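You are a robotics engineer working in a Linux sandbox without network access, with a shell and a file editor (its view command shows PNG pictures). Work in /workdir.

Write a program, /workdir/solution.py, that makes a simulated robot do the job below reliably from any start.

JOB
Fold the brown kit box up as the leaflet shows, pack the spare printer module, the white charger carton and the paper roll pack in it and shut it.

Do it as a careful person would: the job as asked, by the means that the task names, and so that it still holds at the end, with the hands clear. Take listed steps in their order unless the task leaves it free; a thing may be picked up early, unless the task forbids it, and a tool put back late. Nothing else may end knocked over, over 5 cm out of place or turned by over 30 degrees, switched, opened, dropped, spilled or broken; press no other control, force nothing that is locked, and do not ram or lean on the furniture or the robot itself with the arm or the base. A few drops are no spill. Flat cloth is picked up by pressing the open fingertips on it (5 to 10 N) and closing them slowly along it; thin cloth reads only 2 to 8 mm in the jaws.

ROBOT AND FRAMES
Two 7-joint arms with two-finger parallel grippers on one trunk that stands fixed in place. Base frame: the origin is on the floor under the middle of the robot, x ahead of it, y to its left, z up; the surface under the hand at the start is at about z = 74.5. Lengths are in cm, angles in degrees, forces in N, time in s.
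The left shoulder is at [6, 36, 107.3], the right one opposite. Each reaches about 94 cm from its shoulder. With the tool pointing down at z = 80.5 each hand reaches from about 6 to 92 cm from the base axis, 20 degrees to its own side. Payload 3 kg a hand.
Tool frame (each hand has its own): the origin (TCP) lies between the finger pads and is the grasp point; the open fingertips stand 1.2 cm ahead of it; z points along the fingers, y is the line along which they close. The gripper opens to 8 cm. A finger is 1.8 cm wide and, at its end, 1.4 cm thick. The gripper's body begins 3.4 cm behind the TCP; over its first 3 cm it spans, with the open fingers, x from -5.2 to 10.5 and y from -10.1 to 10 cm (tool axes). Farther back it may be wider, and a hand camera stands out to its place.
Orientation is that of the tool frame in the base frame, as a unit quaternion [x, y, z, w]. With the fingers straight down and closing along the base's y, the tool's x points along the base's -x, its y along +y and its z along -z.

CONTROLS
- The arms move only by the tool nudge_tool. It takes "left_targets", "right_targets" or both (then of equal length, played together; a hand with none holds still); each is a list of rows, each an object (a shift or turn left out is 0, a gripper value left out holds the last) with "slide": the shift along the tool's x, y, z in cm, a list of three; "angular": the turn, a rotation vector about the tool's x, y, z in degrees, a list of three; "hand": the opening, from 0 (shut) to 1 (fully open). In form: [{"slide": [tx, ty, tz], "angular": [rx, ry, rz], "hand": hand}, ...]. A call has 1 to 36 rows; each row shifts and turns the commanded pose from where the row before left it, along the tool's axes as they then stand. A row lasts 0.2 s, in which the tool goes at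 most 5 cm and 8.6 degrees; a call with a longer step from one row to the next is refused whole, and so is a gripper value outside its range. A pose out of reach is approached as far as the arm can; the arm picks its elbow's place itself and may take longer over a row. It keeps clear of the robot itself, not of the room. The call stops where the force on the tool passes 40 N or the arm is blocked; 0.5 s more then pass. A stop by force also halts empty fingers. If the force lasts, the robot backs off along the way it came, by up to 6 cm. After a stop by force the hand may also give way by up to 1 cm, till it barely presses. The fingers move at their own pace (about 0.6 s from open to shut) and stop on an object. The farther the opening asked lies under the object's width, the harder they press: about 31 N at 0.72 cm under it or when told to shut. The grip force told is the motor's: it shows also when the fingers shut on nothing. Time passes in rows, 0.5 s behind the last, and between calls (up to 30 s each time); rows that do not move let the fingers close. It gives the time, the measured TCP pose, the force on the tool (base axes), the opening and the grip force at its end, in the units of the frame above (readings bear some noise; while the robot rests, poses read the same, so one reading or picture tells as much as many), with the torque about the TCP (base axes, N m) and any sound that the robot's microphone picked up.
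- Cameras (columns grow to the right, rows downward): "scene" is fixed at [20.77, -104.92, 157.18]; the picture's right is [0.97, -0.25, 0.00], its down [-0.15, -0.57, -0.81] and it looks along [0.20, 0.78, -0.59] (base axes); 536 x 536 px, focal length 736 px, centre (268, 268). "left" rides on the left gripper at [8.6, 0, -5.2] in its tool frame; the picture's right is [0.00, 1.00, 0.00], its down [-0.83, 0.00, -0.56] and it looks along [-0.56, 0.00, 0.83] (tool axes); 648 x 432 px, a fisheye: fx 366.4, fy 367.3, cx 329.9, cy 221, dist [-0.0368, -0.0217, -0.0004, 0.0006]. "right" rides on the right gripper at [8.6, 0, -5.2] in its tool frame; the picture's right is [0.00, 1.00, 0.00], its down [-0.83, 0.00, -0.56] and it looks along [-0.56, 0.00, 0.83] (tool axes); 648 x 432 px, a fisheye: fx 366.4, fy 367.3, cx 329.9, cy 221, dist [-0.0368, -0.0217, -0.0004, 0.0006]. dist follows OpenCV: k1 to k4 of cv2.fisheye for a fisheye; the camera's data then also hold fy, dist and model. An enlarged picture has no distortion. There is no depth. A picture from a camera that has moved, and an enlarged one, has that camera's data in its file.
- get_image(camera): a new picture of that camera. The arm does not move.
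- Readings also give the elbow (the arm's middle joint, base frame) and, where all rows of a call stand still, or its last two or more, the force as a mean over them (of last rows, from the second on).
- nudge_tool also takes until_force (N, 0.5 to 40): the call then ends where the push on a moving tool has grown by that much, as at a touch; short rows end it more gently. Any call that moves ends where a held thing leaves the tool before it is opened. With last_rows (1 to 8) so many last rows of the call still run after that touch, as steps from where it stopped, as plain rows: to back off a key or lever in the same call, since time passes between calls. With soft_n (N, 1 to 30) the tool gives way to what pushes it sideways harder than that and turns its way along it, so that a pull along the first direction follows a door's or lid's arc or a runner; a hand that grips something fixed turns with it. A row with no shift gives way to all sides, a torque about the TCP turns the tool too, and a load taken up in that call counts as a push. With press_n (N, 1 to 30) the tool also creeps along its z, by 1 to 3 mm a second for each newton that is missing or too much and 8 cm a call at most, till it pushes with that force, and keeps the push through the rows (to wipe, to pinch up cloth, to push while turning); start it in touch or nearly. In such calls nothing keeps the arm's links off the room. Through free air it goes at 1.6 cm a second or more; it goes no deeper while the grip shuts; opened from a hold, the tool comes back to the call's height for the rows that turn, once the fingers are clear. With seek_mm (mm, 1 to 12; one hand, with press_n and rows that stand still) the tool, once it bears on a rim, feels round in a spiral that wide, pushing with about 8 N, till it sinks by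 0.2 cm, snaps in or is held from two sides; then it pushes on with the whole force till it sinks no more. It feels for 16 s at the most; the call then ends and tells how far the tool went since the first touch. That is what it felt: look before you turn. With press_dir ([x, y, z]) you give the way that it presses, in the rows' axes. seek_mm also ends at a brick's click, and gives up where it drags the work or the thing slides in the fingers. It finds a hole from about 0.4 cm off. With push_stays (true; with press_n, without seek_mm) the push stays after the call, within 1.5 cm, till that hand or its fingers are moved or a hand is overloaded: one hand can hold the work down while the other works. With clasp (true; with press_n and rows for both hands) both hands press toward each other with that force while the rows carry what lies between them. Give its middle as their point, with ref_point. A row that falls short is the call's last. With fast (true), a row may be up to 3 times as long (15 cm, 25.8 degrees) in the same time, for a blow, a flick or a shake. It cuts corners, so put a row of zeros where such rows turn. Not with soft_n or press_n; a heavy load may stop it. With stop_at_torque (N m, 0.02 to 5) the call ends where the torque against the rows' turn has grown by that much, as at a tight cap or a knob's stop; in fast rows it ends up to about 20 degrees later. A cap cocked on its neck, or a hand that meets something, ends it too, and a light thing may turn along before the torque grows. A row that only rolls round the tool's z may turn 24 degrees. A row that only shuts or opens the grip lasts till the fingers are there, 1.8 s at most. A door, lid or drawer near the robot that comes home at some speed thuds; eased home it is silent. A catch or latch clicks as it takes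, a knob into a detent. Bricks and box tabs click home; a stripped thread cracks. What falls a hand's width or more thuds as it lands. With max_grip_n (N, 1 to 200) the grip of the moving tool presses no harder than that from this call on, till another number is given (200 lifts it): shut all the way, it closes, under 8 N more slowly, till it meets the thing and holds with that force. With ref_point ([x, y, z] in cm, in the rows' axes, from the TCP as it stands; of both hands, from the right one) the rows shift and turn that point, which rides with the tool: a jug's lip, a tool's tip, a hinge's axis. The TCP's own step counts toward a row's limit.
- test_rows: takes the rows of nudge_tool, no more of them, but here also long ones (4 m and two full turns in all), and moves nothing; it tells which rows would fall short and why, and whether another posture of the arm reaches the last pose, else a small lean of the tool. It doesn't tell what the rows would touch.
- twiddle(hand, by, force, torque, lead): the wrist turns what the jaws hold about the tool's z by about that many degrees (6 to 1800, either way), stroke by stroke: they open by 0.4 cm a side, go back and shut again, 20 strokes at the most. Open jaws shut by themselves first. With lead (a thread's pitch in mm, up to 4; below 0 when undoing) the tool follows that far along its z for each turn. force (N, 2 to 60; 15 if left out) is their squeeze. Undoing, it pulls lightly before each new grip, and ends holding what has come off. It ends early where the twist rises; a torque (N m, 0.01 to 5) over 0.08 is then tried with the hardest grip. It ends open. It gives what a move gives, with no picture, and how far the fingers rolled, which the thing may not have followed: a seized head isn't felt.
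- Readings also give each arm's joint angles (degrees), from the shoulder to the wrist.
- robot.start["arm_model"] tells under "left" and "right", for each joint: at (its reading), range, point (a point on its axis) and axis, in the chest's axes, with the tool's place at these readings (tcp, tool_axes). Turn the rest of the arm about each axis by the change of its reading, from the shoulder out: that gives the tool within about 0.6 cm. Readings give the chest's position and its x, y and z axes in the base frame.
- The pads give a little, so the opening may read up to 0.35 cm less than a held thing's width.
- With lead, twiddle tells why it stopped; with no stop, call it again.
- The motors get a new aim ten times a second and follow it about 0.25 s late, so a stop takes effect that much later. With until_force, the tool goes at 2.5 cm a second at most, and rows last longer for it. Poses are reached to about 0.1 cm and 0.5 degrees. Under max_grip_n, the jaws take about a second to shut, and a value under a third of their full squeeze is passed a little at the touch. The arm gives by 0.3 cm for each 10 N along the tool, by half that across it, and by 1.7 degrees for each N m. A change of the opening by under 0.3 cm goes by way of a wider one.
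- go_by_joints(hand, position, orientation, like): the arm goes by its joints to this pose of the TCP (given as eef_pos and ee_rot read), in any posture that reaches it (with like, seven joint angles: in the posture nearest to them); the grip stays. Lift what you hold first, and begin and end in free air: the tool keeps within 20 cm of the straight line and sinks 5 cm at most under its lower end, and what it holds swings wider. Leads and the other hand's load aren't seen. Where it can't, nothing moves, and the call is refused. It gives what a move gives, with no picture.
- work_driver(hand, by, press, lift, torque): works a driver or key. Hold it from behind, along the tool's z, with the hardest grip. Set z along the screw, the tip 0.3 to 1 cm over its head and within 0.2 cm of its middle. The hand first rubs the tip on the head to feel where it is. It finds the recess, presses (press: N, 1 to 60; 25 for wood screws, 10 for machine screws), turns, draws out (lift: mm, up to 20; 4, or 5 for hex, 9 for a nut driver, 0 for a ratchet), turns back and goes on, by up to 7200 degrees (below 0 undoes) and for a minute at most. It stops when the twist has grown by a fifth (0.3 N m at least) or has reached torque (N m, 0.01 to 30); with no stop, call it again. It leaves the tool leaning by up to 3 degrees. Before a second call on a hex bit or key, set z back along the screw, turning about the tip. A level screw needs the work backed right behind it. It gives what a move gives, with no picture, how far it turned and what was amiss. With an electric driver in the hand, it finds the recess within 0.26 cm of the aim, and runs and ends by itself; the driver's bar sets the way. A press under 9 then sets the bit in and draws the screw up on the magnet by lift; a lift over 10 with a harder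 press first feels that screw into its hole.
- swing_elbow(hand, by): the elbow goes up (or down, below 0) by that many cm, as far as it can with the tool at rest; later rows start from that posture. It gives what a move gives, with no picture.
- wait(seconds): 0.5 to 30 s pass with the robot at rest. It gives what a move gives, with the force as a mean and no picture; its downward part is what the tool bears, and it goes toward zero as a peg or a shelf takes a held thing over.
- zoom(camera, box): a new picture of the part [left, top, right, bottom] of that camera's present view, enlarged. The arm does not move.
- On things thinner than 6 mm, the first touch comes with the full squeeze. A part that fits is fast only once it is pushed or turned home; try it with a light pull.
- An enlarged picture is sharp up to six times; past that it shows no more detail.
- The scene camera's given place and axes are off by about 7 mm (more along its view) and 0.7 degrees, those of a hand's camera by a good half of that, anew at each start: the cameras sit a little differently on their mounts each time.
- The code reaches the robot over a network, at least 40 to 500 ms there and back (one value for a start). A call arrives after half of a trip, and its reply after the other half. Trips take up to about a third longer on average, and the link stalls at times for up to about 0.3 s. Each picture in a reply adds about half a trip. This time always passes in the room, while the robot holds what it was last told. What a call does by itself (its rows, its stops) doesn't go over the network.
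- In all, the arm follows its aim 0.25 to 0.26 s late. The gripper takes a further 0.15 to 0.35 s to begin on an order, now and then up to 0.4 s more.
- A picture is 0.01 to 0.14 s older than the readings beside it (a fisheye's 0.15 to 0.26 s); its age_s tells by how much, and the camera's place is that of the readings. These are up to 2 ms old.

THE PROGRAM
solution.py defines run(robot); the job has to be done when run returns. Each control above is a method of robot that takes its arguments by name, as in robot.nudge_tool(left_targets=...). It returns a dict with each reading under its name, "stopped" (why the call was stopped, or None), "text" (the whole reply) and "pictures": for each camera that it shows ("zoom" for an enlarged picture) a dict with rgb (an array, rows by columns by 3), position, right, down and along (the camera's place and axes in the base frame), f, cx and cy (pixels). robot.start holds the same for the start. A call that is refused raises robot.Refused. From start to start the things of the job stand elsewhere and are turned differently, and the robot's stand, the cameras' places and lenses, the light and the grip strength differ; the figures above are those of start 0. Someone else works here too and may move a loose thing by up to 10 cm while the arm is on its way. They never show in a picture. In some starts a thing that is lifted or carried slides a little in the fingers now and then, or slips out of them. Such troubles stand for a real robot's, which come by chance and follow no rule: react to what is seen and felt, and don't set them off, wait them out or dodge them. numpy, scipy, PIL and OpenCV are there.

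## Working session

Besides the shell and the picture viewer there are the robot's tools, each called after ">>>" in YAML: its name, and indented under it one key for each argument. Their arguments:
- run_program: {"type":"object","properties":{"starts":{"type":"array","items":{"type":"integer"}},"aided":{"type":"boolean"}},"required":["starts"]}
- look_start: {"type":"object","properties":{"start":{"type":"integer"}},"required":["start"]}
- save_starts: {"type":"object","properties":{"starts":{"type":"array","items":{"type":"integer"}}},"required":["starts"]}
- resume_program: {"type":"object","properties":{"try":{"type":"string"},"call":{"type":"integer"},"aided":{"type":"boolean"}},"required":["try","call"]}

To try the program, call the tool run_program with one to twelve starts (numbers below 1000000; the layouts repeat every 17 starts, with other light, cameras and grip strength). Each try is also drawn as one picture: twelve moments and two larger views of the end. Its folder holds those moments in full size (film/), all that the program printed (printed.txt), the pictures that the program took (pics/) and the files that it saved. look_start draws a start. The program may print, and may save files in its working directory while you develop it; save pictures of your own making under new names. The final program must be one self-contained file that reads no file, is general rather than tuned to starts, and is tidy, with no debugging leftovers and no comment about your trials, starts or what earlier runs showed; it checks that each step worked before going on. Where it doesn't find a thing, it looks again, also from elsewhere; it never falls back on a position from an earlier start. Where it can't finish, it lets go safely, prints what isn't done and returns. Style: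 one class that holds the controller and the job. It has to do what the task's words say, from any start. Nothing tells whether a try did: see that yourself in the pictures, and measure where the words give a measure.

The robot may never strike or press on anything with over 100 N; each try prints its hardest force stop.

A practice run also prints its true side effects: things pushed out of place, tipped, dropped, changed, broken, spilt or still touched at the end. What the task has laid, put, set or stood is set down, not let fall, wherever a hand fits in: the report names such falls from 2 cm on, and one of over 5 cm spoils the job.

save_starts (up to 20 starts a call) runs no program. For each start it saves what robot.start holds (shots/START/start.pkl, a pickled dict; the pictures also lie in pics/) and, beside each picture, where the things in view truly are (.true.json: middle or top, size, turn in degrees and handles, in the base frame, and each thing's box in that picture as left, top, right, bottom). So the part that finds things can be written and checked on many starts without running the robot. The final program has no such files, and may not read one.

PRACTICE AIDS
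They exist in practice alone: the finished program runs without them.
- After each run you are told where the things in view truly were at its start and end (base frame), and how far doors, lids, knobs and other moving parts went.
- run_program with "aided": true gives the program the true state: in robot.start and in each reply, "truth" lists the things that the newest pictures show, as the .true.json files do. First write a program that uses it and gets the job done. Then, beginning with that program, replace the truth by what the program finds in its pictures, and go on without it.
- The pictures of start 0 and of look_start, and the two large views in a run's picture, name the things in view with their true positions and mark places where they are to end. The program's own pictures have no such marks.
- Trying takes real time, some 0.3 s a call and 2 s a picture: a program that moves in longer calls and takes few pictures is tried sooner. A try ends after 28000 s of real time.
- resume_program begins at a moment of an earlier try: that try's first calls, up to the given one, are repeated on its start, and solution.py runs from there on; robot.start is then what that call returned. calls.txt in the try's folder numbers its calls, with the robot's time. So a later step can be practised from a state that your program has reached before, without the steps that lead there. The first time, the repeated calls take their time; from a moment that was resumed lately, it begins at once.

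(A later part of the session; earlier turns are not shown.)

```bash
cd /workdir && cat src/a_head.py src/b_ctl.py
```

```text
"""Folds the kit box as its leaflet shows, packs three things in it and shuts it.

Lengths are in cm, angles in degrees, forces in N. The box frame has its origin on the table under
the middle of the box's floor; Y points to the front wall and X to the far side, away from the robot.
"""
from itertools import takewhile
from types import SimpleNamespace

import cv2
import numpy as np
from scipy.ndimage import map_coordinates
from scipy.optimize import approx_fprime, minimize
from scipy.spatial.transform import Rotation

X, Y, UP = np.eye(3)
DOWN = -UP
TABLE = 74.5
HANDS = ('left', 'right')

# The robot, with points of the hand in its tool frame.
SHOULDER = {'left': np.array([6., 36.]), 'right': np.array([6., -36.])}
LEAST_HEADING = {'left': -45., 'right': 70.}  # where each wrist's range of camera headings begins
TIP = np.array([0, 0, 1.2])
BACK_CORNER = np.array([-.9, 0, 1.2])  # the fingertips' edge away from the camera
CAMERA_CORNER = np.array([.9, 0, 1.2])
CAMERA = np.array([8.6, 0, -5.2])
CAMERA_AXES = np.array([[0, 1, 0], [-.8272, 0, -.562], [-.562, 0, .8272]]).T
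HAND_OUTLINE = np.array([(x, y, -3.4) for x in (-3, 3) for y in (-10.1, 10.1)] + [(10.5, -2, -3.4), (10.5, 2, -3.4)]
                        + [(x, y, -18) for x in (-6, 6) for y in (-6, 6)])
WIDEST = 8.

# The blank, lying flat: each panel's parent, a point of its crease, its outward direction, its outline.
CARD = .28
PANELS = {
    'floor': (None, None, None, [(-9.65, -7.88), (9.65, -7.88), (9.65, 7.88), (-9.65, 7.88)]),
    'front wall': ('floor', (0, 7.88), Y, [(-9.75, 7.88), (9.75, 7.88), (9.75, 13), (-9.75, 13)]),
    'wall top': ('front wall', (0, 13), Y, [(-9.35, 13), (9.35, 13), (9.35, 13.7), (-9.35, 13.7)]),
    'inner wall': ('wall top', (0, 13.7), Y, [(-9.35, 13.7), (9.35, 13.7), (9.1, 18.65), (-9.1, 18.65)]),
    'back wall': ('floor', (0, -7.88), -Y, [(-9.65, -7.88), (9.65, -7.88), (9.65, -13.05), (-9.65, -13.05)]),
    'lid': ('back wall', (0, -13.05), -Y, [(-9.2, -13.05), (9.2, -13.05), (9.2, -27.85), (-9.2, -27.85)]),
    'flap': ('lid', (0, -27.85), -Y, [(-8.7, -27.85), (8.7, -27.85), (7.5, -32.15), (-7.5, -32.15)]),
}
SIDES = {'near': -1, 'far': 1}
ENDS = {'back': -1, 'front': 1}
for _side, _x in SIDES.items():
    PANELS[f'{_side} side'] = ('floor', (9.66 * _x, 0), X * _x, np.multiply(
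        [(9.66, -7.7), (14.7, -7.7), (14.7, 7.7), (9.66, 7.7)], (_x, 1)))
    PANELS[f'{_side} wing'] = ('lid', (9.2 * _x, 0), X * _x, np.multiply(
        [(9.2, -13.7), (10, -13.9), (10.9, -14.5), (11.8, -15.5), (12.7, -16.9), (13.45, -18.4),
         (13.45, -25.6), (9.2, -27.25)], (_x, 1)))
    PANELS[f'{_side} tab'] = ('inner wall', (0, 18.65), Y, np.multiply(
        [(3.6, 18.65), (7, 18.65), (6.8, 18.95), (3.8, 18.95)], (_x, 1)))
    for _end, _y in ENDS.items():
        PANELS[f'{_side} {_end} ear'] = (f'{_side} side', (0, 7.55 * _y), Y * _y, np.multiply(
            [(9.95, 7.55), (14.55, 7.55), (14.55, 11.6), (13.55, 13.55), (9.95, 13.55)], (_x, _y)))
WALLS = ('near side', 'far side', 'front wall')

# Pictures are redrawn as maps of the table's plane, with a colour class for each cell.
CELL = .125
UNSEEN, MAT, BROWN, PALE, GREEN, BLUE, YELLOW, RED, DARK = range(9)

# What is packed: size (the jaws close across its second figure), by how much it looks smaller, its colours,
# its place in the box, how far off its middle it is gripped, and how far the fingertips reach down its sides.
MODULE, CARTON, ROLLS = 'printer module', 'charger carton', 'paper roll pack'
THINGS = {
    MODULE: SimpleNamespace(size=(7.1, 5.6, 3.2), slimmer=(.8, .7, .1), colours=(DARK, PALE, YELLOW),
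                            place=(-4.7, 1.25), off=0., depth=1.6),
    CARTON: SimpleNamespace(size=(7., 4.5, 2.8), slimmer=(0, 0, 0), colours=(PALE, BLUE, DARK),
                            place=(0., -4.5), off=.6, depth=1.5),
    ROLLS: SimpleNamespace(size=(6., 5.7, 3.), slimmer=(0, 0, 0), colours=(PALE, GREEN, DARK),
                           place=(5.1, 1.2), off=0., depth=1.9),
}
MODULE_SECTION = [(-2.75, 1.55), (2.7, 1.1), (.8, -1.5), (-2.25, -1.25)]

# The places (x, y, heading) at which both arms can work on the box without meeting each other,
# with the points of the box frame that card or hands reach there on the leaflet's side.
STATIONS = {
    'near side': ((42, -10, -5), [(15.5, 13.5, 0), (15.5, -13.5, 0), (14.5, -25.6, 0)]),
    'far side': ((42, -16, -8), [(26.2, -3.5, 2.6), (26.2, -7.5, 2.6), (15.5, 13.5, 0), (14.5, -25.6, 0)]),
    'far front ear': ((42, -16, -8), [(24.2, 18, 4), (21.4, 20.8, 4), (24.8, 7.1, 5.3), (14.5, -25.6, 0)]),
    'walls': ((42, -16, -8), [(10.5, 19, 0), (14, -13.5, 0), (14.5, -25.6, 0)]),
    'far back ear': ((42, -16, -8), [(25.4, -9, 7.2), (25.4, -15, 7.2), (14.5, -25.6, 0)]),
    'far wing': ((43, -8, -5), [(21.2, -19, 0), (21.2, -25, 0), (11, 8, 0)]),
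    'lid': ((50, -2, -5), [(11.5, 8, 0), (12.5, -8, 0), (12.5, -36, 0)]),
}
LEAFLET_SLOPE = .65  # how far its face leans back for each cm of height


def unit(vector):
    return np.asarray(vector, float) / np.linalg.norm(vector)


def cos_sin(angle):
    return np.cos(np.radians(angle)), np.sin(np.radians(angle))


def level(heading):
    """The level unit vector with this heading."""
    return np.array([*cos_sin(heading), 0.])


def upright(angle):
    """The unit vector of the YZ plane that is raised from Y by this angle."""
    return np.array([0., *cos_sin(angle)])


def turn(axis, angle):
    return Rotation.from_rotvec(unit(axis) * angle, degrees=True).as_matrix()


def pointing_down(camera, toward=X, lean=0.):
    """Tool axes with the fingers down and the camera on the given side, the hand leant toward a side."""
    return turn(np.cross(UP, toward), lean) @ np.column_stack([camera, np.cross(DOWN, camera), DOWN])


def rows_along(start, way, step, swing):
    """Rows of nudge_tool along a list of (position, axes[, opening]), each with where it leads."""
    (position, axes), rows = start, []
    for goal, goal_axes, *opening in way:
        spin = Rotation.from_matrix(axes.T @ goal_axes).as_rotvec(degrees=True)
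        count = max(1, int(np.ceil(max(np.linalg.norm(goal - position) / step, np.linalg.norm(spin) / swing))))
        shift = (goal - position) / count
        for _ in range(count):
            row = {'slide': (axes.T @ shift).tolist(), 'angular': (spin / count).tolist()}
            if opening:
                row['hand'] = float(np.clip(opening[0] / WIDEST, 0, 1))
            position = position + shift
            axes = axes @ Rotation.from_rotvec(spin / count, degrees=True).as_matrix()
            rows.append((row, position, axes, *opening))
    return rows


def project(picture, rays):
    """Pixels of a fisheye picture for rays given in the camera's axes."""
    radius = np.maximum(np.hypot(rays[..., 0], rays[..., 1]), 1e-9)
    angle = np.arctan2(radius, rays[..., 2])
    scale = angle * np.polyval([*picture['dist'][::-1], 1], angle ** 2) / radius
    return np.stack([picture['cx'] - .5 + picture['f'] * rays[..., 0] * scale,
                     picture['cy'] - .5 + picture['fy'] * rays[..., 1] * scale], -1).astype(np.float32)


def shadow(points, eye):
    """Where points seem to lie on the table as seen from the eye."""
    return eye[:2] + (points[..., :2] - eye[:2]) * (eye[2] - TABLE) / (eye[2] - points[..., 2:])


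def placed(points, place):
    """Base coordinates of points of a body that stands on the table at (x, y, heading)."""
    return np.asarray(points, float) @ turn(UP, place[2]).T + [place[0], place[1], TABLE]


def folded(folds):
    """Each panel's rotation and shift from its flat position, for the given crease angles.

    The roll-over goes with the front wall, which only stands upright once it is locked.
    """
    frames = {}
    folds = {**folds, 'wall top': np.interp(folds['front wall'], (10, 50, 80), (0, 40, 81)),
             'inner wall': np.interp(folds['front wall'], (50, 80), (0, 99))}
    for name, (parent, crease, outward, _) in PANELS.items():
        if parent is None:
            frames[name] = np.eye(3), np.zeros(3)
            continue
        axes, shift = frames[parent]
        hinge, bend = np.array([*crease, CARD / 2]), turn(np.cross(outward, UP), folds[name])
        frames[name] = axes @ bend, shift + axes @ (hinge - bend @ hinge)
    return frames


def prism(outline, height):
    return np.array([[(*corner, z) for corner in outline] for z in (0, height)], float)


def body_of(name, margin=0.):
    """The corners of a convex body that looks like this thing, standing at the origin."""
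    length, width, height = np.subtract(THINGS[name].size, THINGS[name].slimmer) + (2 * margin, 2 * margin, 0)
    if name != ROLLS:
        return prism([(x * length / 2, y * width / 2) for x in (-1, 1) for y in (-1, 1)], height)
    return np.array([(x * (length - height + height * np.sin(t)) / 2, y * width / 2, height / 2 * (1 + np.cos(t)))
                     for x in (-1, 1) for y in (-1, 1) for t in np.linspace(0, np.pi, 7)])


def corners_of(name, sides):
    """The corners of a thing about its middle, with its three sides along these directions."""
    if name == MODULE:
        return np.array([(x, y, z) for x in (-3.35, 3.35) for y, z in MODULE_SECTION]) @ sides.T
    return (body_of(name) - THINGS[name].size[2] / 2 * UP).reshape(-1, 3) @ sides.T


def disc_mean(mask, radius):
    """The share of set cells within this radius of each cell."""
    size = 2 * int(radius / CELL) + 1
    disc = cv2.getStructuringElement(cv2.MORPH_ELLIPSE, (size, size)).astype(np.float32)
    return cv2.filter2D(mask.astype(np.float32), -1, disc / disc.sum())


class KitBoxPacker:
    """The controller and the job. A step that goes wrong raises RuntimeError or returns False."""

    def __init__(self, robot):
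        self.robot, self.reply = robot, robot.start
        self.aim = {hand: self.pose(hand) for hand in HANDS}  # the commanded poses
        self.mounts = {hand: np.zeros(6) for hand in HANDS}  # each camera's shift and turn on its mount
        self.rim_spots = {name: self.spots_along(np.array(panel[3], float)) for name, panel in PANELS.items()}
        self.place = np.array([45., -15., 0.])  # the box's x, y and heading; found in the survey
        self.folds = {name: 0. for name in PANELS if name != 'floor'}
        self.things = {}  # where each thing was seen last
        self.leaflet = None
        self.stations = {}
        self.holding = False  # whether the left hand pinches a wall
        self.load = None  # the grasp with which the left hand carries a thing
        self.dropped = None  # the thing that slipped out and has yet to be laid flat on the mat
        self.pinning = dict.fromkeys(HANDS, 0)  # the force with which each hand holds the card down
        self.clicks = 0  # how many tabs were heard to go home

    # ------------------------------------------------------------------ moving

    @property
    def axes(self):
        return turn(UP, self.place[2])

    def pose(self, hand):
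        return (np.array(self.reply[f'{hand}_eef_pos'], float),
                Rotation.from_quat(self.reply[f'{hand}_ee_rot']).as_matrix())

    def force(self, hand):
        return np.array(self.reply.get(f'{hand}_mean force', self.reply[f'{hand}_force']), float)

    def put(self, axes, point, where):
        """The tool pose with these axes that has a point of the tool at a place, all in the box frame."""
        return placed(np.asarray(where, float) - axes @ point, self.place), self.axes @ axes

    def where(self, hand, point=(0, 0, 0), measured=False):
        """Where a point of the tool is, in the box frame."""
        position, axes = self.pose(hand) if measured else self.aim[hand]
        return self.axes.T @ (position + axes @ point - placed((0, 0, 0), self.place))

    def move(self, step=4., swing=8., rest=0, exact=True, again=3, **orders):
        """Leads one or both hands along their ways; tells whether a touch ended the move."""
        rows = {hand: rows_along(self.aim[hand], orders.pop(hand), step, swing) for hand in HANDS if hand in orders}
        count = max(map(len, rows.values())) + rest
        for way in rows.values():
            way += [({}, *way[-1][1:])] * (count - len(way))
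        for first in range(0, count, 36):
            parts = {hand: way[first:first + 36] for hand, way in rows.items()}
            self.reply = self.robot.nudge_tool(
                **{f'{hand}_targets': [row[0] for row in part] for hand, part in parts.items()}, **orders)
            stopped = self.reply['stopped']
            self.clicks += sum(line.count('click') for line in self.reply['text'].split('\n') if 'heard' in line)
            if stopped and again and self.shrug_off(stopped, rows):
                done = min(first + int(stopped.split()[3]), count - 1)
                return self.move(step, swing, 0, exact, again - 1, **orders,
                                 **{hand: [row[1:] for row in way[done:]] for hand, way in rows.items()})
            missed = [self.follow(hand, part, orders) for hand, part in parts.items()]
            if stopped and 'until_force' not in orders:
                raise RuntimeError(stopped)
            if exact and any(missed):
                raise RuntimeError('a pose was out of reach')
            if stopped:
                return True
        return False

    def shrug_off(self, stopped, moving):
        """Tells whether a move may go on after this stop, and makes the hands ready for that.

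        It may where card has only come away from both fingers, or the hand that holds it down was jolted.
        """
        jolted = [hand for hand in HANDS if self.pinning[hand] and hand not in moving and f'({hand} hand)' in stopped]
        harmless = not (self.holding or self.load) if 'left the tool' in stopped else jolted
        if not harmless:
            return False
        self.sync(*moving, *jolted)
        for hand in jolted:
            self.press_down(hand, .8 * self.pinning[hand])
        return True

    def follow(self, hand, rows, orders):
        """Keeps track of a hand's commanded pose after a call; tells whether it fell short."""
        position, axes = self.pose(hand)
        short, stopped = f'{hand} hand out of reach' in self.reply['text'], self.reply['stopped']
        if short or stopped and 'until_force' not in orders:
            self.aim[hand] = position, axes
        elif stopped:
            passed = rows_along(self.aim[hand], [row[1:3] for row in rows], .02, 8.)
            self.aim[hand] = min(passed, key=lambda row: np.linalg.norm(row[1] - position))[1:]
        else:
            self.aim[hand] = rows[-1][1:3]
        if 'press_n' in orders:
            aim, aim_axes = self.aim[hand]
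            push = aim_axes @ orders['press_dir']
            self.aim[hand] = aim + push * ((position - aim) @ push + .025 * orders['press_n']), aim_axes
        return short and np.linalg.norm(position - rows[-1][1]) > .6

    def sync(self, *hands):
        """Takes the drift out of the commanded poses of hands that bear no load."""
        self.aim.update({hand: self.pose(hand) for hand in hands})

    def go(self, hand, *way, **orders):
        return self.move(**{hand: list(way)}, **orders)

    def shift(self, hand, by, **orders):
        """Shifts a hand by a vector of the box frame."""
        position, axes = self.aim[hand]
        return self.go(hand, (position + self.axes @ by, axes), **orders)

    def stay(self, hand, rows, **orders):
        self.go(hand, self.aim[hand], rest=rows - 1, **orders)

    def grip(self, hand, opening, **orders):
        self.go(hand, (*self.aim[hand], opening), rest=5, **orders)
        return self.reply[f'{hand}_opening']

    def pressing(self, hand, direction, force):
        return dict(press_n=force, press_dir=(self.aim[hand][1].T @ self.axes @ direction).tolist())

    @staticmethod
    def wrist_way(hand, start, end):
        """Tool axes between two others, with the wrist turning the way that its range allows."""
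        def split(axes):
            tilt = Rotation.align_vectors([axes[:, 2]], [DOWN])[0]
            camera = tilt.inv().apply(axes[:, 0])
            return np.array([*tilt.as_rotvec(),
                             (np.degrees(np.arctan2(camera[1], camera[0])) - LEAST_HEADING[hand]) % 360
                             + LEAST_HEADING[hand]])

        return [Rotation.from_rotvec(mix[:3]).as_matrix() @ pointing_down(level(mix[3]))
                for mix in np.linspace(split(start), split(end), 5)[1:]]

    def travel(self, height=14., exact=True, **goals):
        """Takes hands up to this height over the table, across and down to their goals."""
        ways = {}
        for hand, (goal, goal_axes, *opening) in goals.items():
            position, axes = self.aim[hand]
            start, end = (np.array([*point[:2], max(point[2], TABLE + height)]) for point in (position, goal))
            across = zip(np.linspace(start, end, 5)[1:], self.wrist_way(hand, axes, goal_axes))
            ways[hand] = [(start, axes), *((*pose, *opening) for pose in across), (goal, goal_axes)]
        self.move(**ways, rest=1, exact=exact)
        self.sync(*goals)

    def fly(self, hand, goal, height=14.):
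        """Travels to just over a pose, then settles into it with the drift of the flight taken out."""
        self.travel(height, **{hand: (goal[0] + .7 * UP, *goal[1:])})
        self.go(hand, goal, step=.5)

    def untwist(self):
        """Brings back the elbow of each arm that has wound itself up and whose hand is in free air."""
        for hand in HANDS:
            (position, axes), joints = self.aim[hand], self.reply[f'{hand}_joint angles']
            if position[2] > TABLE + 24 and abs(joints[0] - joints[2]) > 32:
                share = (joints[0] + joints[2]) / 2
                self.reply = self.robot.go_by_joints(
                    hand=hand, position=position.tolist(), orientation=Rotation.from_matrix(axes).as_quat().tolist(),
                    like=[share, -15, share, joints[3], 0, *joints[5:]])
                self.sync(hand)

    @staticmethod
    def standby(hand):
        return np.array([44., 30. if hand == 'left' else -48., TABLE + 26]), pointing_down(-X)

    def pin(self, hand, spot, axes, opening, force):
        """Holds the card down with the fingertips at a spot of the box frame."""
        lowest = CAMERA_CORNER if axes[2, 0] < 0 else BACK_CORNER
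        self.fly(hand, (*self.put(axes, lowest, (*spot, 1.2)), opening))
        self.touch_down(hand, force)

    def touch_down(self, hand, force):
        if not self.shift(hand, 3 * DOWN, step=.4, until_force=3):
            raise RuntimeError('there was nothing to press on')
        self.press_down(hand, force)

    def press_down(self, hand, force):
        self.pinning[hand] = force
        self.stay(hand, 7, push_stays=True, **self.pressing(hand, DOWN, force))

    def unpin(self, hand):
        """Takes the load off a pressing hand. A stop by force as the card comes free does no harm."""
        self.pinning[hand] = 0
        self.shift(hand, .9 * UP, step=.3, until_force=40)
        self.sync(hand)

    def let_go(self):
        """Puts back what is carried, lets go of the box and takes both hands up and away.

        A hand that holds the card down rises last, so that the other one cannot lift the box.
        """
        grasp, self.load = self.load, None
        if grasp and abs(self.reply['left_opening'] - grasp.width) < 1:
            self.set_down(grasp, grasp.pose)
        elif grasp:
            self.dropped = grasp.name
            self.things[grasp.name] = np.array([*self.aim['left'][0][:2], 0])
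        if self.holding:
            self.release()
        for hand in sorted(HANDS, key=self.pinning.get):
            if self.aim[hand][0][2] < TABLE + 12:
                opening = self.reply[f'{hand}_opening']
                if opening > .15 and self.reply[f'{hand}_gripper_force'] > 3:
                    self.grip(hand, opening + 3)
                self.unpin(hand)
                self.shift(hand, 5 * UP, step=1.5, exact=False)
        self.travel(20., exact=False, **{hand: self.standby(hand) for hand in HANDS})
```

```bash
cd /workdir && cat src/c_see.py
```

```text
    # ------------------------------------------------------------------ seeing

    def shoot(self, hand, centre, half=40, height=0.):
        """Takes a picture with a hand's camera and redraws it as a map of the table around the centre.

        With a height, the map is of the plane that far over the table, which then stands in for it.
        """
        picture = self.robot.get_image(camera=hand)['pictures'][hand]
        opening = self.reply[f'{hand}_opening']
        classes, brownness = self.classify(picture['rgb'])
        for side in (-1, 1):
            finger = np.array([(x * width, side * (opening / 2 + y), z) for x in (-1, 1)
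                               for width, thickness, z in ((.9, 1.4, 1.2), (1.3, 2.8, -3.4)) for y in (0, thickness)])
            outline = cv2.convexHull(project(picture, (finger - CAMERA) @ CAMERA_AXES)).astype(np.int32)
            cv2.fillConvexPoly(classes, outline, UNSEEN)
            cv2.polylines(classes, [outline], True, UNSEEN, 44)
        return self.redraw(SimpleNamespace(hand=hand, picture=picture, layers=(classes, brownness), height=height,
                                           corner=np.asarray(centre[:2], float) - half, width=2 * half))

    def redraw(self, shot):
        """Draws a shot's map by what is now known of its camera's mount."""
        shot.eye, shot.axes = self.camera(shot, self.mounts[shot.hand])
        shot.eye[2] -= shot.height
        steps = np.arange(0, shot.width, CELL)
        cells = np.stack(np.broadcast_arrays(shot.corner[0] + steps, shot.corner[1] + steps[:, None], TABLE), -1)
        pixels = project(shot.picture, (cells - shot.eye) @ shot.axes)
        shot.classes = cv2.remap(shot.layers[0], pixels, None, cv2.INTER_NEAREST)
        shot.brownness = cv2.remap(shot.layers[1], pixels, None, cv2.INTER_LINEAR)
        shot.card = (shot.classes == BROWN).astype(np.float32) - (shot.classes == MAT)
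        return shot

    @staticmethod
    def camera(shot, mount):
        """The camera's place and axes, with the shift and turn of its mount put right."""
        axes = np.column_stack([shot.picture[key] for key in ('right', 'down', 'along')])
        return (shot.picture['position'] + axes @ mount[:3],
                axes @ Rotation.from_rotvec(mount[3:], degrees=True).as_matrix())

    @staticmethod
    def classify(rgb):
        """Each pixel's colour class, and a measure that runs from -1 on the mat to 1 on card."""
        red, green, blue = np.moveaxis(cv2.GaussianBlur(rgb.astype(np.float32), (0, 0), .8) + 6, -1, 0)
        tint = np.stack([(green - red) / (green + red), (green - blue) / (green + blue)], -1)
        bright = (red + green + blue) / 3
        on_mat = (tint[..., 0] > .09) & (tint[..., 1] > -.06) & (bright > 35)
        mat = np.median(tint[on_mat], 0) if on_mat.sum() > 2000 else np.array([.2, .08])
        card = mat + [-.28, .055]  # a camera's colour cast shifts all tints alike
        grey = (mat + card) / 2 - [.06, .105]
        samples = [mat, card, grey, mat + [.16, .1], grey + [.3, -.25], grey + [-.08, .55], grey + [-.5, 0]]
        classes = np.argmin([np.sum((tint - sample) ** 2, -1) for sample in samples], 0).astype(np.uint8) + MAT
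        lit = np.median(bright[on_mat]) if on_mat.any() else bright.mean()
        brownness = (1 - 2 * (tint[..., 0] - card[0]) / (mat[0] - card[0])).astype(np.float32)
        near_mat, near_card = (cv2.dilate(np.uint8(classes == kind), np.ones((7, 7))) > 0 for kind in (MAT, BROWN))
        blurred = (classes == PALE) & near_mat & near_card  # where the two mix, they look grey
        classes[blurred] = np.where(brownness[blurred] > 0, BROWN, MAT)
        classes[(classes == PALE) & (bright < .62 * lit) | (bright < .22 * lit)] = DARK
        return classes, brownness

    @staticmethod
    def fill(shot, bodies, shape=None, corner=None):
        """The cells of a map that convex bodies, given by their corners, cover."""
        mask = np.zeros(shape or shot.classes.shape, np.uint8)
        for corners in bodies:
            cells = (shadow(corners.reshape(-1, 3), shot.eye) - (shot.corner if corner is None else corner)) / CELL
            cv2.fillConvexPoly(mask, cv2.convexHull(np.round(cells * 16).astype(np.int32)), 1, shift=4)
        return mask

    def silhouette(self, shot, place, folds, panels=PANELS, floor=0.):
        return self.fill(shot, [placed(prism(PANELS[name][3], CARD) @ axes.T + shift + floor * UP, place)
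                                for name, (axes, shift) in folded(folds).items() if name in panels])

    def rim(self, place, folds):
        """Points along all panels' edges, on both faces of the card, and the edges' directions."""
        points, directions = [], []
        for name, (axes, shift) in folded(folds).items():
            spots, along = self.rim_spots[name]
            points.append(spots @ axes.T + shift)
            directions.append(along @ axes.T)
        return placed(np.concatenate(points, 1), place), np.concatenate(directions) @ turn(UP, place[2]).T

    @staticmethod
    def spots_along(outline):
        spots, along = [], []
        for start, end in zip(outline, np.roll(outline, -1, 0)):
            length = np.linalg.norm(end - start)
            for distance in np.arange(.45, length - .4, .5):
                spots.append(start + (end - start) * distance / length)
                along.append((*(end - start) / length, 0))
        return prism(spots, CARD), np.array(along)

    def match_edges(self, shot, place, folds, reach):
        """Pairs the model's outline with the places where card gives way to the mat."""
        def read(cells, where, order=0):
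            return map_coordinates(cells, np.moveaxis((where - shot.corner) / CELL, -1, 0)[::-1], order=order)

        points, directions = self.rim(place, folds)
        seen = shadow(points, shot.eye)
        normals = (shadow(points[0] + .01 * directions, shot.eye) - seen[0])[:, ::-1] * [1, -1]
        lengths = np.linalg.norm(normals, axis=1, keepdims=True)
        normals /= np.maximum(lengths, 1e-9)
        covered, middle = self.silhouette(shot, place, folds), seen.mean(0)
        normals[read(covered, middle + .45 * normals) > 0] *= -1
        outer = np.where((np.sum((seen[1] - seen[0]) * normals, 1) > 0)[:, None], seen[1], seen[0])
        free = lengths[:, 0] > .003
        for distance in (.2, .5, .9):
            free &= read(covered, outer + distance * normals) == 0
        for distance in (-.9, .9):
            free &= np.isin(read(shot.classes, outer + distance * normals), (MAT, BROWN))
        offsets = np.arange(-reach - .4, reach + .45, .1)
        lines = outer[:, None] + offsets[:, None] * normals[:, None]
        value, kind = read(shot.brownness, lines, 1), read(shot.classes, lines)
        crossing = (value[:, 4:-5] > 0) & (value[:, 5:-4] <= 0) & (kind[:, 1:-8] == BROWN) & (kind[:, 9:] == MAT)
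        nearest = np.argmin(np.where(crossing, np.abs(offsets[4:-5]), np.inf), 1) + 4
        index = np.flatnonzero(free & crossing.any(1))
        inside, outside = value[index, nearest[index]], value[index, nearest[index] + 1]
        found = lines[index, nearest[index]] + (.1 * inside / (inside - outside))[:, None] * normals[index]
        rays = (np.column_stack([found, np.full(len(found), TABLE)]) - shot.eye) @ shot.axes
        return SimpleNamespace(index=index, normals=normals[index], rays=rays, wanted=int(free.sum()))

    def fit_box(self, shots, place, folds, hands=()):
        """Refines the box's place, its bent creases and the mounts of these hands' cameras from the outline.

        Returns them with the share of the outline that lies where the model has it.
        """
        loose = [name for name, angle in folds.items() if angle]
        start = np.concatenate([place, [folds[name] for name in loose], *(self.mounts[hand] for hand in hands)])
        stiffness = (.12 / np.concatenate([[50.] * 3, [6.] * len(loose), [.5] * 6 * len(hands)])) ** 2

        def unpack(values):
            mounts = dict(zip(hands, values[3 + len(loose):].reshape(-1, 6)))
            return values[:3], {**folds, **dict(zip(loose, values[3:]))}, {**self.mounts, **mounts}

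        def gaps(values):
            place, folds, mounts = unpack(values)
            points, result = self.rim(place, folds)[0], []
            for shot, match in zip(shots, matches):
                eye, axes = self.camera(shot, mounts[shot.hand])
                away = shadow(points[:, match.index], eye) - shadow(eye + match.rays @ axes.T, eye)
                result.append(np.sum(away * match.normals, -1).max(0))
            return np.concatenate(result)

        values = start
        for reach in (1.6, 1., .6, .3):
            matches = [self.match_edges(shot, *unpack(values)[:2], reach + .6 * bool(hands)) for shot in shots]
            if sum(len(match.index) for match in matches) < 30:
                return (*unpack(start), 0.)
            for _ in range(2):
                gap, slopes = gaps(values), approx_fprime(values, gaps, .001)
                weighted = slopes.T / (1 + (3 * gap / reach) ** 2)
                values = values - np.linalg.solve(weighted @ slopes + np.diag(stiffness),
                                                  weighted @ gap + stiffness * (values - start))
        return (*unpack(values), np.sum(np.abs(gaps(values)) < .25) / sum(match.wanted for match in matches))

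    def search_box(self, shot, headings):
        """The place, anywhere on the map, at which the box in its present shape covers the most card."""
        def coarse(cells):
            return cv2.resize(cells.astype(np.float32), None, fx=.25, fy=.25, interpolation=cv2.INTER_AREA)

        card, best = cv2.copyMakeBorder(coarse(shot.card), *[20] * 4, cv2.BORDER_CONSTANT, value=0), None
        middle = shot.corner + CELL * len(shot.card) / 2
        for heading in headings:
            mask = coarse(self.silhouette(shot, (*middle, heading), self.folds))
            left, top, width, height = cv2.boundingRect((mask > 0).astype(np.uint8))
            scores = cv2.matchTemplate(card, mask[top:top + height, left:left + width], cv2.TM_CCORR)
            _, score, _, spot = cv2.minMaxLoc(scores)
            if best is None or score > best[0]:
                best = score, np.array([*(middle + 4 * CELL * (np.subtract(spot, (left, top)) - 20)), heading])
        return best[1]

    def scan_creases(self, shot, place, unsure):
        """The folds, with those angles of the unsure creases at which the box covers the most card."""
        def merit(folds):
            return (np.sum(shot.card * self.silhouette(shot, place, folds)) * CELL ** 2
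                    - .03 * sum(abs(folds[name] - self.folds[name]) for name in unsure))

        folds = self.folds
        if 'back wall' in unsure:
            folds = max(({**folds, 'back wall': wall, 'lid': lid} for wall in np.arange(1., 92, 9)
                         for lid in np.arange(1., 100, 9)), key=merit)
        for name in unsure:
            folds = max(({**folds, name: angle} for angle in np.arange(-31. if 'ear' in name.split() else 1., 112, 4)),
                        key=merit)
        return folds

    def locate(self, shot, *unsure):
        """Finds the box in a shot, with the angles of the unsure creases; tells whether it was found."""
        def guesses():
            yield self.fit_box([shot], self.place, self.folds)[0]
            yield self.place
            yield self.fit_box([shot], self.search_box(shot, self.place[2] + np.arange(-45, 46, 3)), self.folds)[0]

        fits = []
        for guess in guesses():
            fits.append(self.fit_box([shot], guess, self.scan_creases(shot, guess, unsure)))
            if fits[-1][3] > .9:
                break
        place, folds, _, share = max(fits, key=lambda fit: fit[3])
        if share > .84:
            self.place = place
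            self.folds.update({name: folds[name] for name in ('back wall', 'lid', *unsure)})
        return share > .84

    @staticmethod
    def best_spot(shot, evidence, clutter, near, within):
        """The spot of the table with the most evidence for a thing and the least clutter round it, or None."""
        ring = (disc_mean(clutter, 8) * 64 - disc_mean(clutter, 6) * 36) / 28
        allowed = np.zeros_like(shot.classes)
        if np.any(shot.classes == MAT):
            mat = cv2.morphologyEx((shot.classes == MAT).astype(np.uint8), cv2.MORPH_OPEN, np.ones((9, 9)))
            cv2.fillConvexPoly(allowed, cv2.convexHull(cv2.findNonZero(mat)), 1)
        if near is not None:
            seen = (shadow(np.array([*near[:2], TABLE + 2]), shot.eye) - shot.corner) / CELL
            allowed &= cv2.circle(np.zeros_like(allowed), seen.astype(int).tolist(), int(within / CELL), 1, -1)
        _, score, _, spot = cv2.minMaxLoc((evidence - 1.5 * ring) * allowed)
        return shot.corner + CELL * np.array(spot) if score > .4 else None

    def find_thing(self, shot, name, near=None, floor=0.):
        """The place (x, y, heading of its first side) of a thing that lies flat in a shot, or None."""
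        classes, pale = shot.classes, shot.classes == PALE
        if name == MODULE:
            evidence = disc_mean(classes == DARK, 2.8) / .7
        elif name == CARTON:
            evidence = (.6 * disc_mean(pale | (classes == BLUE), 2.6) - 2 * disc_mean(classes == GREEN, 3.5)
                        + np.minimum(.4, 4 * disc_mean(classes == BLUE, 3.5)))
        else:
            evidence = np.minimum(disc_mean(classes == GREEN, 3.2) / .35, disc_mean(pale, 3.2) / .25).clip(0, 1.2)
        spot = self.best_spot(shot, evidence, pale | (classes == DARK), near, 14)
        return None if spot is None else self.fit_thing(shot, name, spot, floor)

    def fit_thing(self, shot, name, spot, floor, headings=range(0, 180, 15)):
        """The place at which a thing, seen about a spot of the map, covers its own colours best, or None."""
        body, height = body_of(name), THINGS[name].size[2]
        size, corner = int(18 / CELL), spot - 9
        centre = ((corner - shot.corner) / CELL + (size - 1) / 2).tolist()

        def patch(cells):
            return cv2.getRectSubPix(cells.astype(np.float32), (size, size), centre)

        signs = cv2.GaussianBlur(patch(np.isin(shot.classes, THINGS[name].colours) - np.abs(shot.card)), (0, 0), 1.5)

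        def cover(place):
            return self.fill(shot, [placed(body + floor * UP, place)], signs.shape, corner)

        def misfit(place):
            return -np.sum(signs * cover(place))

        middle = spot + (shot.eye[:2] - spot) * (floor + height / 2) / (shot.eye[2] - TABLE)
        starts = sorted(((*middle, heading) for heading in headings), key=misfit)[:4]
        place = min((minimize(misfit, start, method='Nelder-Mead', options=dict(
            initial_simplex=start + np.vstack([np.zeros(3), np.diag([.6, .6, 8])]), xatol=.03, fatol=2))
            for start in starts), key=lambda result: result.fun).x
        if name == ROLLS:
            band = np.argwhere(patch(shot.classes == GREEN) * cover(place) > .5)[:, ::-1]
            if len(band) > 20 and np.var(band @ level(place[2])[:2]) < np.var(band @ level(place[2] + 90)[:2]):
                place[2] += 90
        return place if -misfit(place) > .4 * cover(place).sum() else None

    def signs_of(self, shot, name):
        """A map that is 1 on a thing's colours and -1 on mat and card, but 0 on other things and the walls."""
        others = self.fill(shot, [placed(body_of(other, .3), self.things[other]) for other in self.things if other != name])
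        return (np.isin(shot.classes, THINGS[name].colours) * (1 - others)
                - np.abs(shot.card) * (1 - self.silhouette(shot, self.place, self.folds, WALLS)))

    def fit_lie(self, shots, name, spot):
        """How a thing near a spot must lie to cover its colours best: its middle and its sides' directions."""
        signs = [cv2.GaussianBlur(self.signs_of(shot, name), (0, 0), 2) for shot in shots]

        def lie(values, sides):
            return values[:3], Rotation.from_rotvec(values[3:], degrees=True).as_matrix() @ sides

        def misfit(values, sides):
            middle, sides = lie(values, sides)
            corners = middle + corners_of(name, sides)
            sunk = max(0, TABLE - corners[:, 2].min())
            return 300 * sunk - sum(np.sum(sign * self.fill(shot, [corners])) for shot, sign in zip(shots, signs))

        def refine(values, sides, rounds):
            simplex = values + np.vstack([np.zeros(6), np.diag([.8, .8, .8, 15, 15, 15])])
            result = minimize(misfit, values, (sides,), 'Nelder-Mead', options=dict(initial_simplex=simplex, maxfev=rounds))
            return result.fun, result.x, sides

        tips = [turn(X, angle) for angle in range(0, 360, 45)] + [turn(Y, angle) for angle in (-45, 45, 90)]
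        fits = [(0, np.array([*spot, TABLE + 2.5, 0, 0, 0]), turn(UP, heading) @ tip)
                for heading in range(0, 360, 45) for tip in tips]
        for count, rounds in ((len(fits), 50), (16, 200), (4, 300)):
            fits = sorted((refine(*fit[1:], rounds) for fit in fits[:count]), key=lambda fit: fit[0])
        return lie(*fits[0][1:])

    @staticmethod
    def borders(shots, before, after):
        """The points at which, going away from the robot, one colour class gives way to another."""
        points = []
        for shot in shots:
            first, second = (np.isin(shot.classes, kinds) for kinds in (before, after))
            step = first[:, :-12] & first[:, 3:-9] & second[:, 8:-4] & second[:, 12:]
            points.append(shot.corner + CELL * (np.argwhere(step[::4])[:, ::-1] * [1, 4] + [6, 0]))
        return np.concatenate(points)

    def find_leaflet(self, shots):
        """The ends of the leaflet's foot, the right one first, or None."""
        points = self.borders(shots, (MAT,), (PALE,))
        points = points[(points[:, 0] > 50) & (points[:, 0] < 90) & (points[:, 1] > -62)]
        best = points[:0]
        for heading in range(-40, 41):
            depth = points @ level(heading)[:2]
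            counts, edges = np.histogram(depth, np.arange(0, 130, .5))
            middle = edges[np.argmax(np.convolve(counts, [1, 2, 1], 'same'))] + .25
            if np.sum(np.abs(depth - middle) < .75) > len(best):
                best = points[np.abs(depth - middle) < .75]
        if len(best) < 60:
            return None
        line, ends = np.polyfit(best[:, 1], best[:, 0], 1), np.percentile(best[:, 1], [1, 99])
        return np.column_stack([np.polyval(line, ends), ends])

    def find_table_edge(self, shots):
        """The x at which the table begins."""
        points = self.borders(shots, (PALE, DARK), (MAT,))
        points = points[(points[:, 0] < 48) & (points[:, 1] > -55)]
        counts, edges = np.histogram(points[:, 0], np.arange(0, 50, 1.5))
        return edges[np.argmax(counts)] + .75
```

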